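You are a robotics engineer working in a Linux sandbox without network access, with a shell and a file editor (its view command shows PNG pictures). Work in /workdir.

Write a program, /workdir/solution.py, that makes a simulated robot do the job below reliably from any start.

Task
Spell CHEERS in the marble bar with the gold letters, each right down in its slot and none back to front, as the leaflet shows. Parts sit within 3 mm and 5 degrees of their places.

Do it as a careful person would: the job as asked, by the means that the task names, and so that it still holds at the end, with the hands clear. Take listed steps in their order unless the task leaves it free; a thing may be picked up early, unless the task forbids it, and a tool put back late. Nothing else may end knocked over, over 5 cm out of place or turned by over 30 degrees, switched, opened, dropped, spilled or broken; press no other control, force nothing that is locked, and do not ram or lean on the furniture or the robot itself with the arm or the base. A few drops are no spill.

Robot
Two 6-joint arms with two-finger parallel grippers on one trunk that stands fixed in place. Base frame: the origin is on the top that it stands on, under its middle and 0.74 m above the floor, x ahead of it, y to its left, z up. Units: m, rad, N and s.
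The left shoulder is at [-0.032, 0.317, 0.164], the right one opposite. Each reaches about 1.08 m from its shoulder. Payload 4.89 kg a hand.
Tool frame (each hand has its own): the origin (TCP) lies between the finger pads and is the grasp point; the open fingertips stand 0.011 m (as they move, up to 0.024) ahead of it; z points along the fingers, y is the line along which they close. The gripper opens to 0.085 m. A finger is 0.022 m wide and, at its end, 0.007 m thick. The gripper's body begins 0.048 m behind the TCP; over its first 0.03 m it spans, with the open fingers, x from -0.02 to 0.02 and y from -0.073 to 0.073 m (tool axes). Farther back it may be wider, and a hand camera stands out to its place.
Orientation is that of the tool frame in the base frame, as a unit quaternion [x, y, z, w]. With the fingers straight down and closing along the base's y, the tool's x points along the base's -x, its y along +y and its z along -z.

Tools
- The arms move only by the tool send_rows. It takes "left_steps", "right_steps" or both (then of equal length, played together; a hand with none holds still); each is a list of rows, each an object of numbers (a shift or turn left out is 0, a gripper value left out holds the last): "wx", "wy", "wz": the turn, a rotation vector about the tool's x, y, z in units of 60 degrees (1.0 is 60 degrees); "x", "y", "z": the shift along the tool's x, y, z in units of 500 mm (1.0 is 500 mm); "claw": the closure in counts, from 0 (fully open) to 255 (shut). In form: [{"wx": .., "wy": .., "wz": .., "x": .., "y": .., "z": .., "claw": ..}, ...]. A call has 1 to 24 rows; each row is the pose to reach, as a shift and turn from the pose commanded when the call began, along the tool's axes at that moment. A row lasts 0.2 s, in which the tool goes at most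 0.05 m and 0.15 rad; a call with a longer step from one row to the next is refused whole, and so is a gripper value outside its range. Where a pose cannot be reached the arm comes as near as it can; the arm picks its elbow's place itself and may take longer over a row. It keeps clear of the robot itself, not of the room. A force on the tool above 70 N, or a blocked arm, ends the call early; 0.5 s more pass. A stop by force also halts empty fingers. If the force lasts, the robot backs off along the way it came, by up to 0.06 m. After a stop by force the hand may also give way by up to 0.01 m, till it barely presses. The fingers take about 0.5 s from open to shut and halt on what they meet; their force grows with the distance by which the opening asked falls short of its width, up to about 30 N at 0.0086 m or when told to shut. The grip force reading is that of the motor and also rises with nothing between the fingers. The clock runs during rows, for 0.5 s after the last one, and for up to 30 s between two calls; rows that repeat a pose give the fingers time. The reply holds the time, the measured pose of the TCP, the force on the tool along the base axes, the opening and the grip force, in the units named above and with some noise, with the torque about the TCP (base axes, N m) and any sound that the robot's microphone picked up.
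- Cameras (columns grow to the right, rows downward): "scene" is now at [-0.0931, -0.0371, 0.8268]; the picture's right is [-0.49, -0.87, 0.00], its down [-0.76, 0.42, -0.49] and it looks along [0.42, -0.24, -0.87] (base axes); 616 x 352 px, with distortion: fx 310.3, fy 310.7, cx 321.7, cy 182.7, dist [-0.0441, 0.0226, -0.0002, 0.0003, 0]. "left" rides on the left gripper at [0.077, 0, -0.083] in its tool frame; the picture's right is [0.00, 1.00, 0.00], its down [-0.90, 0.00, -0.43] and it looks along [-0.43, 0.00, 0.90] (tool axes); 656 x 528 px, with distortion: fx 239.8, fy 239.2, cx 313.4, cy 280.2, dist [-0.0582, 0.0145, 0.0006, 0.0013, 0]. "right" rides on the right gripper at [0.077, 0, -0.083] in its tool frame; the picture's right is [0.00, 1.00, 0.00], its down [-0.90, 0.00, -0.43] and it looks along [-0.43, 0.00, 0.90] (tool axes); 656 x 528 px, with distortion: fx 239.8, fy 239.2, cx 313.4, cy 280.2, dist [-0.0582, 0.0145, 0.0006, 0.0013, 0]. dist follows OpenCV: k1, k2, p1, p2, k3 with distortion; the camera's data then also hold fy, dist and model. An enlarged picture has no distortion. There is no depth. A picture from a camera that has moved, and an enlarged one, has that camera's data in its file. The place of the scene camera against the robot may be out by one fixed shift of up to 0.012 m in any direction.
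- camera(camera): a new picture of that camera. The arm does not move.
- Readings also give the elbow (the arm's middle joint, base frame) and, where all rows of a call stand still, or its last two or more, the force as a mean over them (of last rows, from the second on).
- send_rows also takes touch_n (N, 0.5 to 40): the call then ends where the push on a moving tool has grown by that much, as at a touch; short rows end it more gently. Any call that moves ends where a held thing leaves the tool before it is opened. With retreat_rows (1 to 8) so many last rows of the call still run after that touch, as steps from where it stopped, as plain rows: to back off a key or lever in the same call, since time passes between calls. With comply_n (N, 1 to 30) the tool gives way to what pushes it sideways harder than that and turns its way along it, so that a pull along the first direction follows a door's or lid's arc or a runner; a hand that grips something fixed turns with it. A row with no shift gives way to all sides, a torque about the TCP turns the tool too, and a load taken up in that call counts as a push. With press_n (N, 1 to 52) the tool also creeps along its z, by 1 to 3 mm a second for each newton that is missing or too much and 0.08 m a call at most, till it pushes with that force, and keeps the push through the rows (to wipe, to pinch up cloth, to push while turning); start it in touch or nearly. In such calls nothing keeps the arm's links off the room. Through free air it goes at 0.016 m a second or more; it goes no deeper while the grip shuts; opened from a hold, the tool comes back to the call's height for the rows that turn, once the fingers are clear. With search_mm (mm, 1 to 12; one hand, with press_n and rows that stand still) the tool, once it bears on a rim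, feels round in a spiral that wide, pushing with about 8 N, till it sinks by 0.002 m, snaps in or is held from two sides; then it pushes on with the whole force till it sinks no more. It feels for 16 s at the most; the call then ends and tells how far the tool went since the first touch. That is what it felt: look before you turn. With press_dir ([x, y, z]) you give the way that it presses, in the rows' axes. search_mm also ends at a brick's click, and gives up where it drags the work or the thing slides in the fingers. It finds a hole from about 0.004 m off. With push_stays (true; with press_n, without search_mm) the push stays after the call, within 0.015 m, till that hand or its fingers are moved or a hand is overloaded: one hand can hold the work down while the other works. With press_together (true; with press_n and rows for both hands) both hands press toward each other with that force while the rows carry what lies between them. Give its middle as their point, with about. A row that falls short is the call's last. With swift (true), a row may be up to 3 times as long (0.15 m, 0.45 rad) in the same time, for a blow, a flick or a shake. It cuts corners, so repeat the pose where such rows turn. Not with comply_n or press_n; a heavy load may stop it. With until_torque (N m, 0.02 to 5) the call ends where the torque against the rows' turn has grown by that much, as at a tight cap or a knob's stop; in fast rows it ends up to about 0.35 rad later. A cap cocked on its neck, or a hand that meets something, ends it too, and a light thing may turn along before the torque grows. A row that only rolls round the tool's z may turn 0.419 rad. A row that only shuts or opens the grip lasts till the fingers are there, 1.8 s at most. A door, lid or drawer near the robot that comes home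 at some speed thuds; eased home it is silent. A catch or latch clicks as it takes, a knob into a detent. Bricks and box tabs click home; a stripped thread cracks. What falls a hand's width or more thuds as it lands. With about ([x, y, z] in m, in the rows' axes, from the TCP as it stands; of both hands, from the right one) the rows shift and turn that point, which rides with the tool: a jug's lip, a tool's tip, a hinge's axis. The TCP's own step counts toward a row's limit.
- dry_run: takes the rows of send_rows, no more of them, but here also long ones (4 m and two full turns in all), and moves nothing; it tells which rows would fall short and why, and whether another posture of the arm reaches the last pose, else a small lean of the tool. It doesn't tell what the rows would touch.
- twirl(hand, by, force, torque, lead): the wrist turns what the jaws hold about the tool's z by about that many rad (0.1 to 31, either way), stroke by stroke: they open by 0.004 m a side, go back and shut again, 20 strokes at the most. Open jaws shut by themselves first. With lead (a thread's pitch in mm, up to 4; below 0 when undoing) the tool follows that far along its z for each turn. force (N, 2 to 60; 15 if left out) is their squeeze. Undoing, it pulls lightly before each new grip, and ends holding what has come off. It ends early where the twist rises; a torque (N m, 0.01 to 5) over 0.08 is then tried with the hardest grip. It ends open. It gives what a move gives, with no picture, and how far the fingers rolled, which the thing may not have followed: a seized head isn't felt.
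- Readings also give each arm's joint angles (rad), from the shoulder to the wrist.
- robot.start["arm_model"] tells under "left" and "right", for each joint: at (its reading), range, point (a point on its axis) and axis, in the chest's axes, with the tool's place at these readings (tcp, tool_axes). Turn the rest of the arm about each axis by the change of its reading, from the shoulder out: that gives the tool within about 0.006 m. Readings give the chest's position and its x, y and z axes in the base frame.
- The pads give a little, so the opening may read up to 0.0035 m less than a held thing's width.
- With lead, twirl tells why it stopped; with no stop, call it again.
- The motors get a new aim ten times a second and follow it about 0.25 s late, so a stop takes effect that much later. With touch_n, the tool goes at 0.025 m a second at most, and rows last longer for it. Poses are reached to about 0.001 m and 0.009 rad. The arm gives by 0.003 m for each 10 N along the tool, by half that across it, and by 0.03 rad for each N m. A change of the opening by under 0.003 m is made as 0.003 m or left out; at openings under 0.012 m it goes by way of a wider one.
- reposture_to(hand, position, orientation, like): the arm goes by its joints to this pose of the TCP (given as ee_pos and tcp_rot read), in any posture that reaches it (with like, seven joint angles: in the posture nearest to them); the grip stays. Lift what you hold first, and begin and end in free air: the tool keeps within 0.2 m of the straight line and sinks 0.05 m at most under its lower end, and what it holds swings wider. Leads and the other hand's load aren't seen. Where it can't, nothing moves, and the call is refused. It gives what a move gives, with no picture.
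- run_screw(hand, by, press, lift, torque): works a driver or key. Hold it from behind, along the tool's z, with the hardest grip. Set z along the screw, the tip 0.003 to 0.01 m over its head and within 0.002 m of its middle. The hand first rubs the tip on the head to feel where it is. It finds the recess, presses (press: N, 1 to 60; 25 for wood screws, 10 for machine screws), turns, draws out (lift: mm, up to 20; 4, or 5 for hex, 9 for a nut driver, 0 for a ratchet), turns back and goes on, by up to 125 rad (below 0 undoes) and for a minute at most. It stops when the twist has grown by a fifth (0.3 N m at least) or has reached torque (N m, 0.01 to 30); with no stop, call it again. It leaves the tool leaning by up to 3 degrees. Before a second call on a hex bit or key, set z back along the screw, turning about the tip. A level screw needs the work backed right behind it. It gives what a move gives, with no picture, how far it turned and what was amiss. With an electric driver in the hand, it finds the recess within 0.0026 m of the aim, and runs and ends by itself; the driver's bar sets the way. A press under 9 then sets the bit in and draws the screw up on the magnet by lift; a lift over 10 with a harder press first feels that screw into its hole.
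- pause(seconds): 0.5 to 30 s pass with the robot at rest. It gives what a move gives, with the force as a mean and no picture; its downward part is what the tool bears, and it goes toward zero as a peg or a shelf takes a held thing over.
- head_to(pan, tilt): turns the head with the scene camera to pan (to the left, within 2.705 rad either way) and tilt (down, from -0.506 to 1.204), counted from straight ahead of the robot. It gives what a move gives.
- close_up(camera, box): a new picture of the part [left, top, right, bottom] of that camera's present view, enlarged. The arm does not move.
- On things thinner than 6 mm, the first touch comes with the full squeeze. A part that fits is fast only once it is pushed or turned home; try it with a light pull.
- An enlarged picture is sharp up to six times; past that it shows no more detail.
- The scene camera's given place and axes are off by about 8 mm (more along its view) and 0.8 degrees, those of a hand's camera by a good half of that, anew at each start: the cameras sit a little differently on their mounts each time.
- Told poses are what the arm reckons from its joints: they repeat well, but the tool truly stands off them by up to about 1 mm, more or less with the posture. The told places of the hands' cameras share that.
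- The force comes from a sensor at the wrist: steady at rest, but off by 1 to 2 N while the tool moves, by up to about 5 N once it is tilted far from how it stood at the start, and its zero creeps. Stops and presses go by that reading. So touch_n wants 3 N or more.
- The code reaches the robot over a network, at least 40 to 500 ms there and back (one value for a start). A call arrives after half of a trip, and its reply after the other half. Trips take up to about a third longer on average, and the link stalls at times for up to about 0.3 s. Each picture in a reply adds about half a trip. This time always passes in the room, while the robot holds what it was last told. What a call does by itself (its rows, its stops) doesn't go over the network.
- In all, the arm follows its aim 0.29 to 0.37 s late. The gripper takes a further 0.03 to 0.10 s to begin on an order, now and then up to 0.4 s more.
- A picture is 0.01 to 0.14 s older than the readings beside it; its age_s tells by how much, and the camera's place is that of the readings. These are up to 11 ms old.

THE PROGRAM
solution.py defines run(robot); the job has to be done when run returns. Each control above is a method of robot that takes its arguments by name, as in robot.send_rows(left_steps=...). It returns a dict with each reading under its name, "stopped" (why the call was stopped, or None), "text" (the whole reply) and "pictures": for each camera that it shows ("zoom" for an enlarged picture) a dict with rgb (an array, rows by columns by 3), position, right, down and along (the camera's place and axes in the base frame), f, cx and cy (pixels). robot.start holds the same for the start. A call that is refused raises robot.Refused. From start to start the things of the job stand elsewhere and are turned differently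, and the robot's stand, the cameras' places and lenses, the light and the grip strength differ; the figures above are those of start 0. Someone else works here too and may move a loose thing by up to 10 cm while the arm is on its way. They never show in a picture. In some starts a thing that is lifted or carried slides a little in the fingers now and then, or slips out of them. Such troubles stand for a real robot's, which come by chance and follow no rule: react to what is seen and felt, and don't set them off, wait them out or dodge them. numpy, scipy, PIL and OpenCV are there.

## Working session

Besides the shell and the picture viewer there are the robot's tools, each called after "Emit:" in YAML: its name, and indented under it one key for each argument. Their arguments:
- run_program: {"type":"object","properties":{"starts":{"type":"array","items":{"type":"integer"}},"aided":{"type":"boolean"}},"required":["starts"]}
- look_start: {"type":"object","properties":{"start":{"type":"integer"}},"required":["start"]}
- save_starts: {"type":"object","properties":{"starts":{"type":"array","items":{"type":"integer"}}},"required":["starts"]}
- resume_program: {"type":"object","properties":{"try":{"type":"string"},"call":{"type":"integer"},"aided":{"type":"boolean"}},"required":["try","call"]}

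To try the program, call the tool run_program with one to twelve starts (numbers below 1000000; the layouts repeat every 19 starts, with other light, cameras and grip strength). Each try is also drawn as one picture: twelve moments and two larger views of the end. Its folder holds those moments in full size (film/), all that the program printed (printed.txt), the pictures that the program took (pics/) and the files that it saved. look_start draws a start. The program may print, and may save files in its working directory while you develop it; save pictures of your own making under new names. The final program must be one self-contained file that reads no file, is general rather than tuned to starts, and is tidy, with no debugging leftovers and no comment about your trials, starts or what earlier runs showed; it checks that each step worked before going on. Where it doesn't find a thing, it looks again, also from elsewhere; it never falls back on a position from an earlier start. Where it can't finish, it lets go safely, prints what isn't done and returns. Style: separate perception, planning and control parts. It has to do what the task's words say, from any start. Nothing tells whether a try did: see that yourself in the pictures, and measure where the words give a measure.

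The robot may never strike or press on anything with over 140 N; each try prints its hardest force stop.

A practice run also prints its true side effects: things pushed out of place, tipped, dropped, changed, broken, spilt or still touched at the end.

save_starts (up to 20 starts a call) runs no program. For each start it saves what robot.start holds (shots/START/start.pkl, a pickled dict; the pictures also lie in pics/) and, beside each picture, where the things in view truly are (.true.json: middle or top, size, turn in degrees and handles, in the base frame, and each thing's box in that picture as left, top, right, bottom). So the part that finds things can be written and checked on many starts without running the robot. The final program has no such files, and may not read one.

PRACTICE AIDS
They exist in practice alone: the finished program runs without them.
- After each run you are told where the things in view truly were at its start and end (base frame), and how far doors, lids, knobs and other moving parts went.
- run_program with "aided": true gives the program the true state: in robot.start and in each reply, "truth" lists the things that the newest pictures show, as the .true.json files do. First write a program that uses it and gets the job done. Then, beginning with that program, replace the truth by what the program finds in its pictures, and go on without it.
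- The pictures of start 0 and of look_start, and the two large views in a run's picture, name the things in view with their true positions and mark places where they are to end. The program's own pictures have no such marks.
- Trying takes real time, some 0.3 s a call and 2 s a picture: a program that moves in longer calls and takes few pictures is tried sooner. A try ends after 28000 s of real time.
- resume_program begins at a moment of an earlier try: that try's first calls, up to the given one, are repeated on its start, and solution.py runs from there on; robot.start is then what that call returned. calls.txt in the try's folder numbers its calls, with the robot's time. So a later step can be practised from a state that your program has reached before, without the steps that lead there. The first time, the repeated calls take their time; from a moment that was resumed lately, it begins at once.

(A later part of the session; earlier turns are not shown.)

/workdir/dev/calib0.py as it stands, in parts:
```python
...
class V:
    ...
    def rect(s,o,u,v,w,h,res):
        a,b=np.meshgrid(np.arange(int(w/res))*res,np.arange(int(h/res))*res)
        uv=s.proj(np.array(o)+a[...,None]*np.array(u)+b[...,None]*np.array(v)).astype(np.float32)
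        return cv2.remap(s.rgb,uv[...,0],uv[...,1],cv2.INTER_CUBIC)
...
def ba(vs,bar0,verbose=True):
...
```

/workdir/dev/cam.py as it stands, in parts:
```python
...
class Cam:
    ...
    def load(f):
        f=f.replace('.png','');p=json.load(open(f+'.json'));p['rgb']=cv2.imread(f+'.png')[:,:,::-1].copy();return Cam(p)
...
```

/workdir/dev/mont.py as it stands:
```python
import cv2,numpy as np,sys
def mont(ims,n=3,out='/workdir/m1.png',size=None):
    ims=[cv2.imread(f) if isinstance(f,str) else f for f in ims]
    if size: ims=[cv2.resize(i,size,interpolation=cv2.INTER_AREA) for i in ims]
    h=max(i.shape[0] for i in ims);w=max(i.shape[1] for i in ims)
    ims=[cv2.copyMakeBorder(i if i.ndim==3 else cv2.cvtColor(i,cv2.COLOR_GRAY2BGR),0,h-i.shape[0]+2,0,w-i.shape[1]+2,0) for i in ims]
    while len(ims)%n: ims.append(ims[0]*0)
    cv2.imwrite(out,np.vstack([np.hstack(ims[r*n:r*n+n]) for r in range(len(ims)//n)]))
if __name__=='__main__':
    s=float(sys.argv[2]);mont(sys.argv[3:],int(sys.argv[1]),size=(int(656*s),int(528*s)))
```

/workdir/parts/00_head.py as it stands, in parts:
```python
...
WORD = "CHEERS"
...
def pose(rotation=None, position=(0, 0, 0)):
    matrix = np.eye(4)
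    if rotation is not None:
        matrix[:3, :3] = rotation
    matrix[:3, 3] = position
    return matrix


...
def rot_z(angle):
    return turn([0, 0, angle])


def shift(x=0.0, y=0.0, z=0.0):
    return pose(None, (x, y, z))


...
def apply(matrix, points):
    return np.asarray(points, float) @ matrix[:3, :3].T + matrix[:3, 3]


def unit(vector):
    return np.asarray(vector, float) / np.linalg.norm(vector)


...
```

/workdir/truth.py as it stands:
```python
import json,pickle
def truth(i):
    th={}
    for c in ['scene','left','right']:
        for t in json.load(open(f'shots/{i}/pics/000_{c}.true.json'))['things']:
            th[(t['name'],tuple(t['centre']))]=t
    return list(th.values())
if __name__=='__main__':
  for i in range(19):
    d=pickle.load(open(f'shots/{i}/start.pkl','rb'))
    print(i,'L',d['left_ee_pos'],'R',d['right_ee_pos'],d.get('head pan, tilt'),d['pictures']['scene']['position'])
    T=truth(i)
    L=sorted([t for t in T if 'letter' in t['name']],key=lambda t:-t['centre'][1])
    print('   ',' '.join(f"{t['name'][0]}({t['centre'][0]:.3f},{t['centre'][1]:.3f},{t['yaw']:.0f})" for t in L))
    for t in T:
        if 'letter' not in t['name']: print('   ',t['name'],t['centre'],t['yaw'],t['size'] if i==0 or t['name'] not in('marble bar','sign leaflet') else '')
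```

View /workdir/start0/pics/000_left.png

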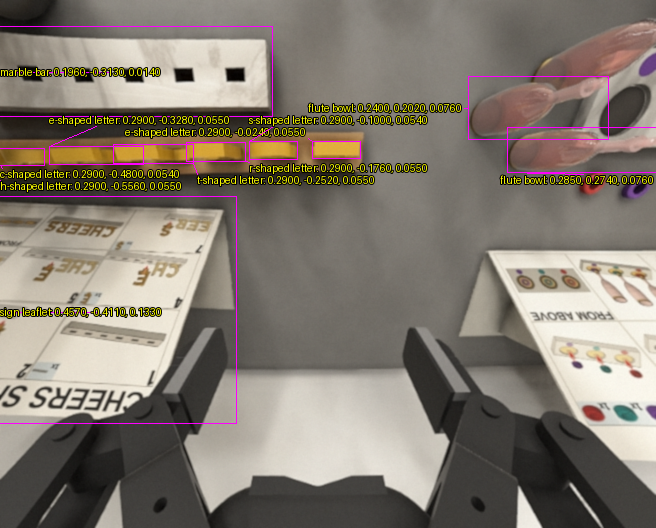

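```bash
cd /workdir; python3 truth.py | cut -c1-200 | head -40; cat dev/x5.py; python3 -c "
import pickle
d=pickle.load(open('shots/0/start.pkl','rb'))
print(d.keys()); print(d['arm_model']); print({k:v for k,v in d['pictures']['left'].items() if k!='rgb'})"
```

```text
0 L [0.3847, -0.0496, 0.3249] R [0.199, -0.9552, 0.2716] [-0.508, 1.063] [-0.0931 -0.0371  0.8268]
    e(0.290,-0.024,-90) s(0.290,-0.100,90) r(0.290,-0.176,-90) t(0.290,-0.252,-90) e(0.290,-0.328,90) c(0.290,-0.480,-90) h(0.290,-0.556,-90)
    marble bar [0.196, -0.313, 0.014] -91.0 [0.41, 0.07, 0.028]
    flute bowl [0.24, 0.202, 0.076] -90.0 [0.048, 0.048, 0.152]
    flute bowl [0.285, 0.274, 0.076] -90.0 [0.048, 0.048, 0.152]
    sign leaflet [0.457, -0.411, 0.133] -93.0 [0.42, 0.193, 0.265]
1 L [0.3863, -0.0456, 0.3461] R [0.2078, -0.9143, 0.2469] None [0.0539 0.2379 0.7773]
    e(0.290,-0.024,-90) s(0.290,-0.100,90) r(0.290,-0.176,-90) t(0.290,-0.252,-90) e(0.290,-0.328,90) c(0.290,-0.480,-90) h(0.290,-0.556,-90)
    marble bar [0.201, -0.301, 0.014] -82.0 
    flute bowl [0.24, 0.202, 0.076] -90.0 [0.048, 0.048, 0.152]
    flute bowl [0.285, 0.274, 0.076] -90.0 [0.048, 0.048, 0.152]
2 L [0.3827, -0.0644, 0.2875] R [0.1989, -0.9552, 0.2714] [-0.642, 1.005] [-0.0948 -0.0486  0.8314]
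    e(0.290,-0.024,-90) s(0.290,-0.100,90) r(0.290,-0.176,-90) t(0.290,-0.252,-90) e(0.290,-0.328,90) o(0.290,-0.404,-90) c(0.290,-0.480,-90) h(0.290,-0.556,-90)
    marble bar [0.179, -0.249, 0.014] -92.0 
    sign leaflet [0.443, -0.288, 0.133] -98.0 
    flute bowl [0.24, 0.202, 0.076] -90.0 [0.048, 0.048, 0.152]
    flute bowl [0.285, 0.274, 0.076] -90.0 [0.048, 0.048, 0.152]
3 L [0.4718, -0.0485, 0.2897] R [0.2082, -0.9149, 0.3278] None [-0.5045 -0.0034  1.1378]
    e(0.290,-0.024,-90) s(0.290,-0.100,90) r(0.290,-0.176,-90) t(0.290,-0.252,-90) e(0.290,-0.328,90) c(0.290,-0.480,-90) h(0.290,-0.556,-90)
    marble bar [0.193, -0.301, 0.014] -85.0 
    sign leaflet [0.484, -0.246, 0.133] -77.0 
    flute bowl [0.24, 0.202, 0.076] -90.0 [0.048, 0.048, 0.152]
    flute bowl [0.285, 0.274, 0.076] -90.0 [0.048, 0.048, 0.152]
4 L [0.469, -0.0739, 0.2781] R [0.1988, -0.9551, 0.2715] None [0.1166 0.4137 0.3593]
    e(0.290,-0.074,-90) s(0.290,-0.150,90) r(0.290,-0.226,-90) t(0.290,-0.302,-90) e(0.290,-0.378,90) c(0.290,-0.530,-90) h(0.290,-0.606,-90)
    marble bar [0.2, -0.347, 0.014] -92.0 
    flute bowl [0.24, 0.152, 0.076] -90.0 [0.048, 0.048, 0.152]
    flute bowl [0.285, 0.224, 0.076] -90.0 [0.048, 0.048, 0.152]
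    sign leaflet [0.508, -0.461, 0.133] -97.0 
5 L [0.386, -0.0446, 0.3215] R [0.2078, -0.914, 0.314] [-0.674, 1.133] [-0.105  -0.0439  0.8216]
    e(0.290,-0.024,-90) s(0.290,-0.100,90) r(0.290,-0.176,-90) t(0.290,-0.252,-90) e(0.290,-0.328,90) c(0.290,-0.480,-90) h(0.290,-0.556,-90)
    marble bar [0.203, -0.253, 0.014] -87.0 
    flute bowl [0.24, 0.202, 0.076] -90.0 [0.048, 0.048, 0.152]
    sign leaflet [0.446, -0.382, 0.133] -93.0 
    flute bowl [0.285, 0.274, 0.076] -90.0 [0.048, 0.048, 0.152]
6 L [0.5587, -0.0514, 0.3219] R [0.1995, -0.9548, 0.2716] None [0.3002 0.4825 0.3325]
    e(0.290,-0.024,-90) s(0.290,-0.100,90) r(0.290,-0.176,-90) t(0.290,-0.252,-90) e(0.290,-0.328,90) c(0.290,-0.480,-90) h(0.290,-0.556,-90)
    marble bar [0.177, -0.266, 0.014] -92.0 
    sign leaflet [0.526, -0.33, 0.133] -106.0 
7 L [0.3846, -0.0528, 0.3267] R [0.1985, -0.955, 0.2718] [-0.798, 1.018] [-0.1039 -0.0575  0.8304]
LOG=open('log.txt','w')
def log(*a): print(*a,file=LOG,flush=True)
def look_at(cam_pos,target,up_hint):
    """tool pose so that camera sits at cam_pos, looks at target; tool x roughly along up_hint"""
    al=np.array(target,float)-cam_pos;al/=np.linalg.norm(al)
    dn=-np.array(up_hint,float);dn-=al*(dn@al);dn/=np.linalg.norm(dn)
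    C=np.array([np.cross(dn,al),dn,al]).T
    a=np.arctan2(.4305,.9026);Ct=np.array([[0,1,0],[-np.cos(a),0,-np.sin(a)],[-np.sin(a),0,np.cos(a)]]).T
    R=C@Ct.T
    return pose(R,np.array(cam_pos)-R@[.077,0,-.083])
def run(robot):
    L=Arm(robot,'left');R=Arm(robot,'right')
    c=np.array([.06,-.42,0]);G0=rz(np.pi/2)@DOWN
    def arc(q,rad,z): return pose(rz(q+np.pi/2)@DOWN,c+rz(q)@[rad,.139,0]+[0,0,z])
    def zoom(side,P,k):
        r=robot.camera(camera=side)['pictures'][side]
        X=(np.array(P)-r['position']);u=r['cx']+r['f']*(X@r['right'])/(X@r['along']);v=r['cy']+r['f']*(X@r['down'])/(X@r['along'])
        w,h=328/k,264/k
        return robot.close_up(camera=side,box=[int(u-w),int(v-h),int(u+w),int(v+h)])
    def hold(A,claw=None,n=3):
        A.r=robot.send_rows(**{A.side+'_steps':[{'claw':claw} if claw is not None else {'x':0}]*n})
    R.go(*[arc(q,.35,.4) for q in np.linspace(-1.56,-2.9,8)])
    # calibration views
    L.go(pose(DOWN,[.3,-.1,.35]))
    for yaw,tilt,p in ((0,0,[.27,-.2,.25]),(80,0,[.22,-.15,.2]),(0,.4,[.2,-.2,.2]),(-90,0,[.22,-.28,.2]),(-90,0,[.22,-.25,.14])):
        L.go(pose(rz(np.radians(yaw))@ry(tilt)@DOWN,p));hold(L);robot.camera(camera='left')
    L.go(pose(DOWN,[.22,-.2,.3]))
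    # slide bar out of the way
    b=[t for t in robot.start['truth'] if 'marble' in t['name']][0];a=np.radians(b['yaw']);u=np.array([np.cos(a),np.sin(a),0]);C=np.array(b['centre'])*[1,1,0]
    # faces
    for y in (-.024,-.1,-.176,-.252):
        L.go(look_at(np.array([.13 if y<-.12 else .17,y,.16]),[.29,y,.075],[-1,0,-1]));hold(L);zoom('left',[.283,y,.065],2.6)
    L.go(pose(DOWN,[.25,-.25,.3]))
    # friction drag test
    p=C-u*.1
    L.go(pose(rz(a+np.pi/2)@DOWN,p+[0,0,.2]),pose(rz(a+np.pi/2)@DOWN,p+[0,0,.05]),claw=100)
    L.go(pose(rz(a+np.pi/2)@DOWN,p+[0,0,.035]),touch_n=5,dl=.004);log('touch',L.T()[:3,3],L.r['left_gripper_width'])
    r=robot.camera(camera='left')
    T=L.T();L.go(pose(T[:3,:3],T[:3,3]+[0,.06,0]),dl=.005,press_n=25)
    log('drag',L.T()[:3,3],L.r['left_wrist_force'],[t['centre'] for t in L.r['truth'] if 'marble' in t['name']],b['centre'])
    L.go(pose(T[:3,:3],L.T()[:3,3]+[0,0,.2]),claw=0)
    L.go(pose(DOWN,[.3,0,.4]),pose(DOWN,[.35,.35,.45]))
    # right arm: reach map and faces from behind
    R.go(*[arc(q,.35,.4) for q in np.linspace(-2.9,-.6,12)])
    R.go(pose(G0,[.33,-.42,.33]),claw=200);log(R.q())
    for z in (.08,.12,.2):
        for y in (-.56,-.48,-.42,-.36,-.3,-.25):
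            log('R',z,y,R.dry(pose(G0,[.33,y,.25]),pose(G0,[.33,y,z]),pose(G0,[.15,y,z]))[27:100])
    for y in (.05,0,-.05):
        log('Rmast',y,R.dry(pose(G0,[.33,y,.25]),pose(G0,[.3,y,.08]),pose(G0,[.05,y,.08]))[27:100])
    hold(R,0)
    for yaw,tilt,p in ((90,0,[.25,-.15,.2]),(0,0,[.27,-.2,.25]),(0,.4,[.24,-.15,.2]),(-80,0,[.25,-.2,.2])):
        R.go(pose(rz(np.radians(yaw))@ry(tilt)@DOWN,p));hold(R);robot.camera(camera='right')
    R.go(pose(G0,[.3,-.3,.33]),pose(rz(np.pi/2)@DOWN,[.33,-.45,.33]));log(R.q())
    # take C out and show it to the left camera
    for y in (-.48,-.556):
        R.go(pose(G0,[.29,y,.25]),claw=150);R.go(pose(G0,[.29,y,.08]),dl=.02);hold(R,255,4)
        R.go(pose(G0,[.29,y,.22]),dl=.02)
        R.go(pose(G0,[.29,-.2,.22]),pose(DOWN,[.29,-.2,.22]));hold(R)
        log('held',R.T()[:3,3],[t for t in R.r['truth'] if t['name'][0] in 'ch'])
        L.go(look_at(np.array([.29,.03,.22]),[.29,-.2,.2],[0,0,1]));hold(L);log(L.q())
        zoom('left',[.29,-.2,.19],4)
        if y==-.48:
            zoom('left',[.29,-.2,.27],1.5)
            R.go(pose(G0,[.29,-.2,.22]));hold(R);zoom('left',[.29,-.2,.17],6);zoom('left',[.29,-.2,.27],1.5)
        R.go(pose(G0,[.29,-.2,.22]));R.go(pose(G0,[.29,y,.22]),pose(G0,[.29,y,.11]));R.go(pose(G0,[.29,y,.08]),dl=.004,touch_n=8);hold(R,150);R.go(pose(G0,[.29,y,.25]))
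    R.go(pose(G0,[.29,-.2,.22]));hold(R,0,4);zoom('left',[.29,-.2,.27],1.5)
dict_keys(['stopped', 'text', 'clock', 'left_ee_pos', 'left_tcp_rot', 'left_wrist_force', 'left_ft_torque', 'left_gripper_width', 'left_grasp_force', 'left_joint angles', 'left_elbow', 'right_ee_pos', 'right_tcp_rot', 'right_wrist_force', 'right_ft_torque', 'right_gripper_width', 'right_grasp_force', 'right_joint angles', 'right_elbow', 'chest position', 'chest axes', 'head pan, tilt', 'pictures', 'arm_model'])
{'left': {'at': [0.72833, 0.14992, 0.0, 1.46485, 1.61478, 1.5694, 0.72763], 'range': [[-2.96706, 2.96706], [-1.65806, 1.95477], [0.0, 0.0], [0.03491, 2.86234], [-1.15192, 4.76475], [-2.96706, 2.96706], [-3.05433, 3.05433]], 'point': [[0.06, 0.42, 0.0], [-0.0319, 0.317, 0.0], [-0.0319, 0.317, 0.0], [0.1027, 0.3725, 0.4203], [0.395, 0.1118, 0.403], [0.3105, 0.0171, 0.403], [0.385, -0.0496, 0.303]], 'axis': [[0.0, 0.0, -1.0], [0.6656, 0.7463, 0.0], [0.0, 0.0, 0.0], [0.6656, 0.7463, 0.0], [-0.6656, -0.7463, 0.0], [0.7463, -0.6656, -0.0002], [0.001, 0.0009, 1.0]], 'slides': [False, False, False, False, False, False, False], 'tcp': [0.3848, -0.0497, 0.1609], 'tool_axes': [[-1.0, 0.0007, 0.001], [0.0007, 1.0, -0.0009], [-0.001, -0.0009, -1.0]]}, 'right': {'at': [-1.56172, 0.1206, 0.0, 1.63572, 1.75667, 1.57062, -1.5619], 'range': [[-2.96706, 2.96706], [-1.65806, 1.95477], [0.0, 0.0], [0.03491, 2.86234], [-1.15192, 4.76475], [-2.96706, 2.96706], [-3.05433, 3.05433]], 'point': [[0.06, -0.42, 0.0], [0.198, -0.4187, 0.0], [0.198, -0.4187, 0.0], [0.0675, -0.4711, 0.422], [0.071, -0.8563, 0.3497], [0.198, -0.8552, 0.3497], [0.1989, -0.9552, 0.2497]], 'axis': [[0.0, 0.0, 1.0], [1.0, 0.0091, 0.0], [0.0, 0.0, 0.0], [1.0, 0.0091, 0.0], [-1.0, -0.0091, 0.0], [-0.0091, 1.0, -0.0004], [0.0002, -0.0004, -1.0]],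 'slides': [False, False, False, False, False, False, False], 'tcp': [0.1989, -0.9552, 0.1076], 'tool_axes': [[-1.0, -0.0002, -0.0002], [-0.0002, 1.0, -0.0004], [0.0002, -0.0004, -1.0]]}}
{'position': array([ 0.3085, -0.0495,  0.4089]), 'right': array([ 0.0014,  1.    , -0.0017]), 'down': array([ 9.029e-01, -5.000e-04,  4.297e-01]), 'along': array([ 0.4297, -0.0021, -0.9029]), 'f': 239.8, 'cx': 313.4, 'cy': 280.2, 'fy': 239.2, 'dist': array([-0.0582,  0.0145,  0.0006,  0.0013,  0.    ]), 'model': 'radial', 'age_s': 0.042}
```

```bash
cd /workdir; ls runs/006_start16/pics | tr '\n' ' '; echo; ls runs/008_start6/pics | grep png | tr '\n' ' '; P=runs/006_start16/pics; Q=runs/008_start6/pics; python3 dev/mont.py 3 0.8 $(ls $P/*.png | sed -n '4,9p')
```

```text
000_left.json 000_left.png 000_right.json 000_right.png 000_scene.json 000_scene.png 005_left.json 005_left.png 008_left.json 008_left.png 011_left.json 011_left.png 019_left.json 019_left.png 023_left.json 023_left.png 025_left.json 025_left.png 028_left.json 028_left.png 030_left.json 030_left.png 033_left.json 033_left.png 036_left.json 036_left.png 040_left.json 040_left.png 041_zoom.json 041_zoom.png 042_zoom.json 042_zoom.png 045_left.json 045_left.png 049_left.json 049_left.png 052_left.json 052_left.png 054_zoom.json 054_zoom.png 
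000_left.png 000_right.png 000_scene.png 006_left.png 010_left.png 014_left.png 018_left.png 021_left.png 026_left.png 027_zoom.png 031_left.png 032_zoom.png 035_left.png 036_zoom.png 040_left.png 041_zoom.png 046_left.png 081_right.png 085_right.png 088_right.png 092_right.png 108_left.png 109_zoom.png 110_left.png 111_zoom.png 115_left.png 116_zoom.png 117_left.png 118_zoom.png 136_left.png 137_zoom.png 147_left.png 148_zoom.png 
```

View /workdir/m1.png

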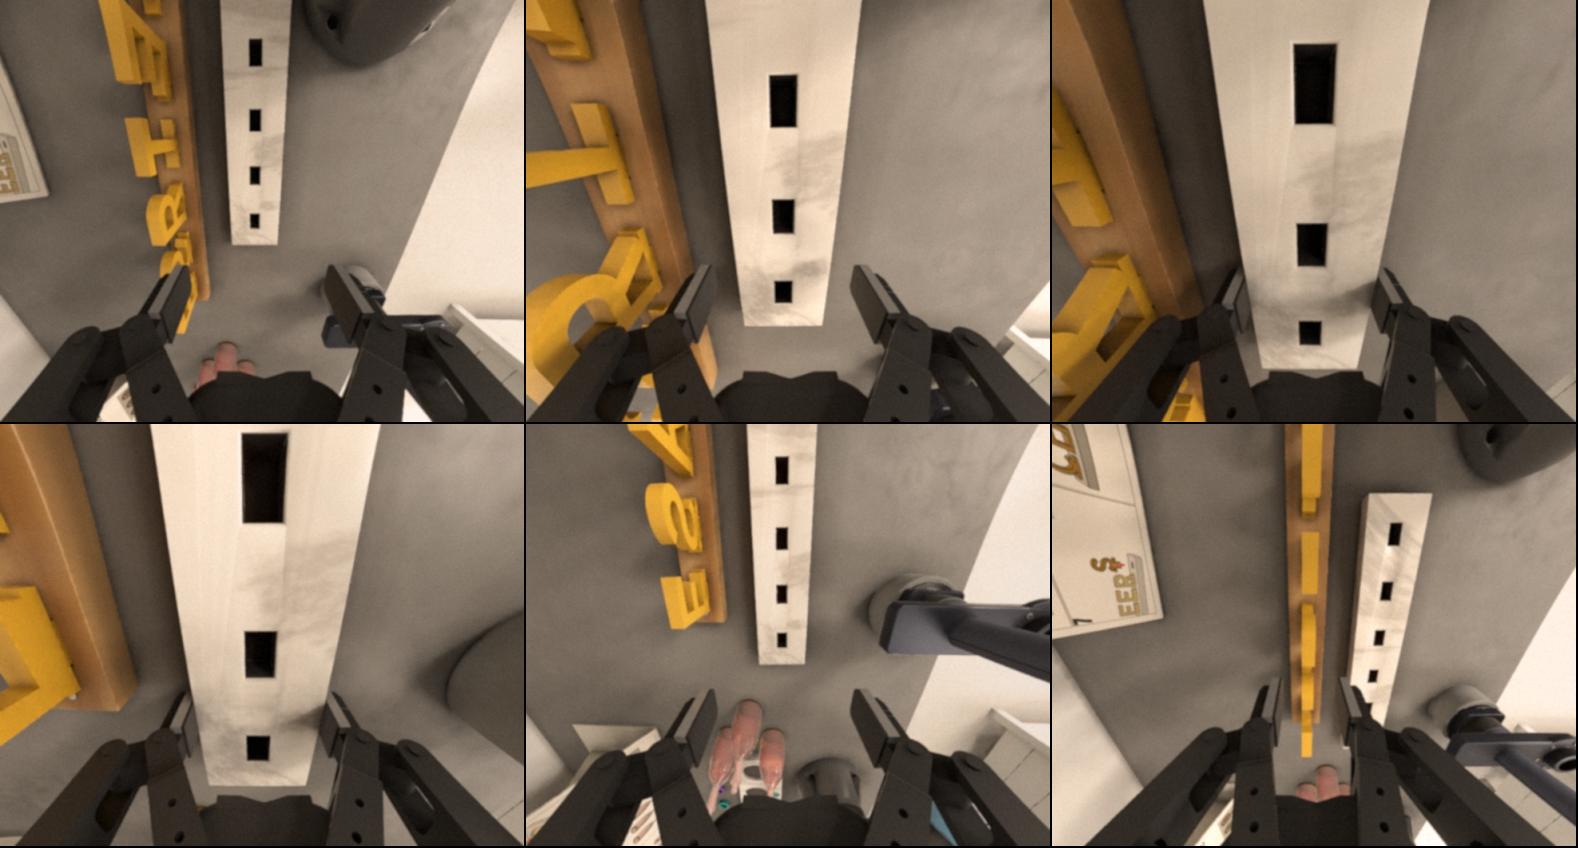

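```bash
cd /workdir; P=runs/006_start16/pics; python3 dev/mont.py 3 0.8 $P/025_left.png $P/028_left.png $P/036_left.png $P/040_left.png $P/041_zoom.png $P/042_zoom.png
```

```text
(no output)
```

View /workdir/m1.png

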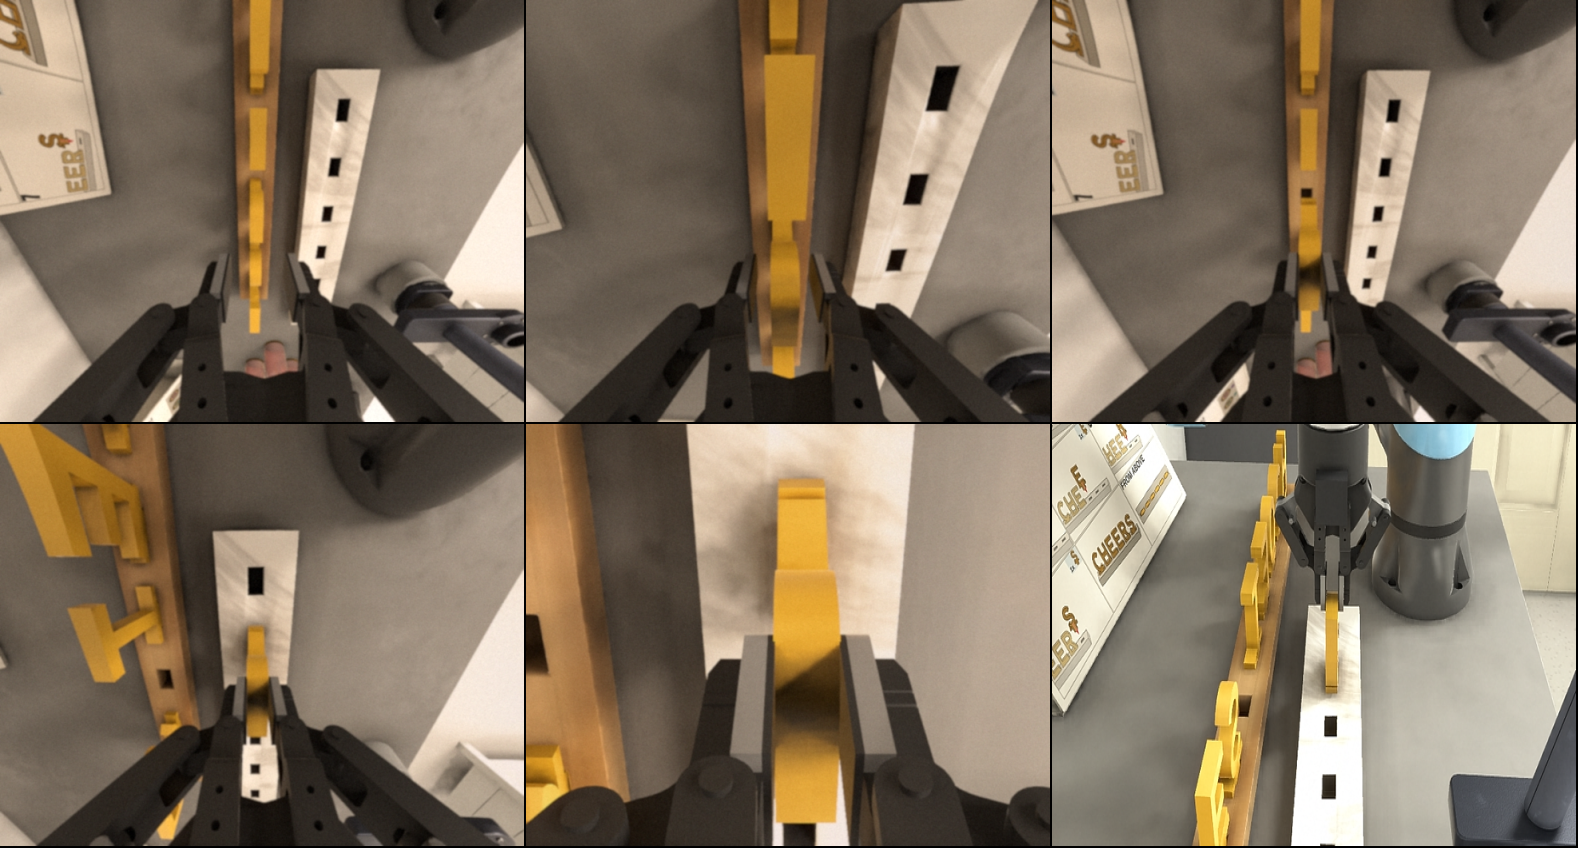

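```bash
cd /workdir; cat runs/008_start6/pics/026_left.json runs/008_start6/pics/027_zoom.json | tr -d ' \n'; echo
cat > parts/10_shapes.py <<'E'


# ======================================================================
# Shapes of the things
# ======================================================================
# A letter's frame has its origin under the middle of the foot, x in the
# reading direction and z up.  The bar's frame has its origin in the middle
# of its top, x in the reading direction and z up.

THICKNESS = 0.014
STROKE = 0.012
LETTER_HEIGHT = 0.079
FOOT_HALF, FOOT_HEIGHT = 0.028, 0.007
TAB_HALF, TAB_LENGTH, TAB_CHAMFER = 0.012, 0.018, 0.002

BAR_SIZE = np.array([0.41, 0.07, 0.028])
SLOT_SIZE = np.array([0.025, 0.015])
SLOT_PITCH = 0.066
SLOT_PLACES = (np.arange(len(WORD)) - (len(WORD) - 1) / 2) * SLOT_PITCH

RACK_HEIGHT, RACK_WIDTH = 0.024, 0.044


def arc(x, z, half_width, half_height, start, end):
    angles = np.radians(np.linspace(start, end, 40))
    return list(zip(x + half_width * np.cos(angles), z + half_height * np.sin(angles)))


STEM = [(-0.02, 0.005), (-0.02, 0.079)]
GLYPHS = {  # The middle lines of the strokes.  O and T are the set's spare letters.
    "C": [arc(0.002, 0.042, 0.022, 0.031, 45, 315)],
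    "H": [STEM, [(0.02, 0.005), (0.02, 0.079)], [(-0.02, 0.042), (0.02, 0.042)]],
    "E": [STEM, [(-0.02, 0.011), (0.024, 0.011)], [(-0.02, 0.042), (0.016, 0.042)],
          [(-0.02, 0.073), (0.024, 0.073)]],
    "R": [STEM, [(-0.02, 0.073)] + arc(0.002, 0.056, 0.017, 0.017, 90, -90) + [(-0.02, 0.039)],
          [(0.0, 0.039), (0.0195, 0.005)]],
    "S": [arc(0, 0.0575, 0.019, 0.0155, 20, 270) + arc(0, 0.0265, 0.02, 0.0155, 90, -160)[1:]],
    "O": [arc(0, 0.042, 0.02, 0.031, 0, 370)],
    "T": [[(0, 0.005), (0, 0.079)], [(-0.025, 0.073), (0.025, 0.073)]],
}


class Shape:
    """A letter's body: its glyph, foot and tab, drawn out to the thickness."""

    GRID = 0.0001
    CORNER = np.array([-0.06, -0.05])

    def __init__(self, name):
        self.name = name
        drawing = self._draw(GLYPHS[name])
        contours = cv2.findContours(drawing, cv2.RETR_LIST, cv2.CHAIN_APPROX_NONE)[0]
        self.rings = [cv2.approxPolyDP(contour, 1.5, True)[:, 0] * self.GRID + self.CORNER
                      for contour in contours if len(contour) > 50]
        self.field = self.GRID * (cv2.distanceTransform(1 - drawing, cv2.DIST_L2, 5)
                                  - cv2.distanceTransform(drawing, cv2.DIST_L2, 5))
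        self.edge_points, self.edge_directions = self._edges()
        self.skin = self.edge_points[::5]

    def _draw(self, strokes):
        drawing = np.zeros((1600, 1200), np.uint8)
        side = [(TAB_HALF - TAB_CHAMFER, -TAB_LENGTH), (TAB_HALF, TAB_CHAMFER - TAB_LENGTH),
                (TAB_HALF, 0), (FOOT_HALF, 0), (FOOT_HALF, FOOT_HEIGHT)]
        patches = [np.array(side + [(-x, z) for x, z in side[::-1]])]
        for line in map(np.array, strokes):
            along = np.diff(line, axis=0)
            along /= np.linalg.norm(along, axis=1)[:, None]
            along = np.vstack([along[:1], along]) + np.vstack([along, along[-1:]])
            across = along[:, ::-1] * [1, -1] / np.linalg.norm(along, axis=1)[:, None] * STROKE / 2
            patches += [np.vstack([(line + across)[k:k + 2], (line - across)[k:k + 2][::-1]])
                        for k in range(len(line) - 1)]
        for patch in patches:
            cv2.fillPoly(drawing, [np.rint((patch - self.CORNER) / self.GRID).astype(np.int32)], 1)
        return drawing

    def _edges(self):
        """Points along every edge of the body, and the edge's direction at each."""
        points, directions = [], []
        for ring in self.rings:
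            for start, end in zip(ring, np.roll(ring, -1, axis=0)):
                count = max(1, round(np.linalg.norm(end - start) / 0.002))
                (dx, dz) = unit(end - start)
                for x, z in start + np.outer((np.arange(count) + 0.5) / count, end - start):
                    points += [(x, y, z) for y in (-THICKNESS / 2, THICKNESS / 2)]
                    directions += [(dx, 0, dz)] * 2
                points += [(start[0], y, start[1]) for y in np.linspace(-0.3, 0.3, 4) * THICKNESS]
                directions += [(0, 1, 0)] * 4
        return np.array(points), np.array(directions, float)

    def faces(self):
        """Each ring of the outline on the front and on the back."""
        return [[np.insert(ring, 1, y, axis=1) for ring in self.rings] for y in (-THICKNESS / 2, THICKNESS / 2)]

    def distance(self, points):
        """How far points, given in the letter's frame, are outside its body."""
        cell = (points[:, ::2] - self.CORNER) / self.GRID
        inside = np.clip(cell, 0, np.array(self.field.shape[::-1]) - 1).astype(int)
        flat = self.field[inside[:, 1], inside[:, 0]] + np.abs(cell - inside).max(axis=1) * self.GRID
        return np.maximum(flat, np.abs(points[:, 1]) - THICKNESS / 2)


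SHAPES = {name: Shape(name) for name in GLYPHS}


class Letter:
    """One of the gold letters, and where it was last seen."""

    def __init__(self, shape, place):
        self.shape = shape
        self.pose = place

    @property
    def middle(self):
        return apply(self.pose, (0, 0, 0.035))


def slot_pose(bar, index):
    return bar @ shift(x=SLOT_PLACES[index])
E
cat > dev/t1.py <<'E'
import sys;sys.path.insert(0,'/workdir/dev')
import io,contextlib
src=open('/workdir/dev/calib0.py').read().split("if __name__")[0];exec(src)
exec(open('/workdir/parts/10_shapes.py').read())
P='/workdir/runs/008_start6/pics/'
X=ba([V(P+f'{i:03d}_left') for i in (6,10,14,18,21)],[.177,-.266,np.radians(-92)],False)
ims=[];res=.0002
def ov(v,L,name,side):
    im=v.rect(apply(L,[-.035,side*.007,.085]),L[:3,0],-L[:3,2],.07,.11,res)[:,:,::-1].copy()
    for r in SHAPES[name].rings: cv2.polylines(im,[np.rint((r*[1,-1]+[.035,.085])/res*16).astype(np.int32)],True,(255,0,0),1,cv2.LINE_AA,4)
    return im
for f,y,n,s in (('027',-.024,'E',1),('032',-.1,'S',-1),('036',-.176,'R',1),('041',-.252,'T',1),('041',-.328,'E',-1)):
    v=V(P+f+'_zoom');v.T=v.told@X
    ims.append(ov(v,pose(rot_z(-s*np.pi/2),[.29,y,.024]),n,-s))
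for f,n in (('109','C'),('137','H')):
    v=V(P+f+'_zoom');v.T=v.told@X
    ims.append(ov(v,pose(rot_z(np.pi),[.29,-.2,.164]),n,-1))
mont(ims,4,'/workdir/m1.png')
print({n:(len(s.edge_points),[len(r) for r in s.rings]) for n,s in SHAPES.items()})
E
python3 dev/t1.py
```

```text
{"position":[0.171,-0.024,0.1614],"right":[0.0018,1.0,0.0028],"down":[0.5762,-0.0033,0.8173],"along":[0.8173,0.0001,-0.5762],"f":239.8,"cx":313.4,"cy":280.2,"fy":239.2,"dist":[-0.0582,0.0145,0.0006,0.0013,0],"model":"radial","age_s":0.039}{"position":[0.171,-0.024,0.1614],"right":[0.0018,1.0,0.0028],"down":[0.5762,-0.0033,0.8173],"along":[0.8173,0.0001,-0.5762],"f":604.1,"cx":330.0,"cy":326.5,"age_s":0.051}
{'C': (684, [74]), 'H': (564, [4, 18]), 'E': (522, [22]), 'R': (682, [13, 4, 34]), 'S': (832, [100]), 'O': (768, [35, 46]), 'T': (450, [18])}
```

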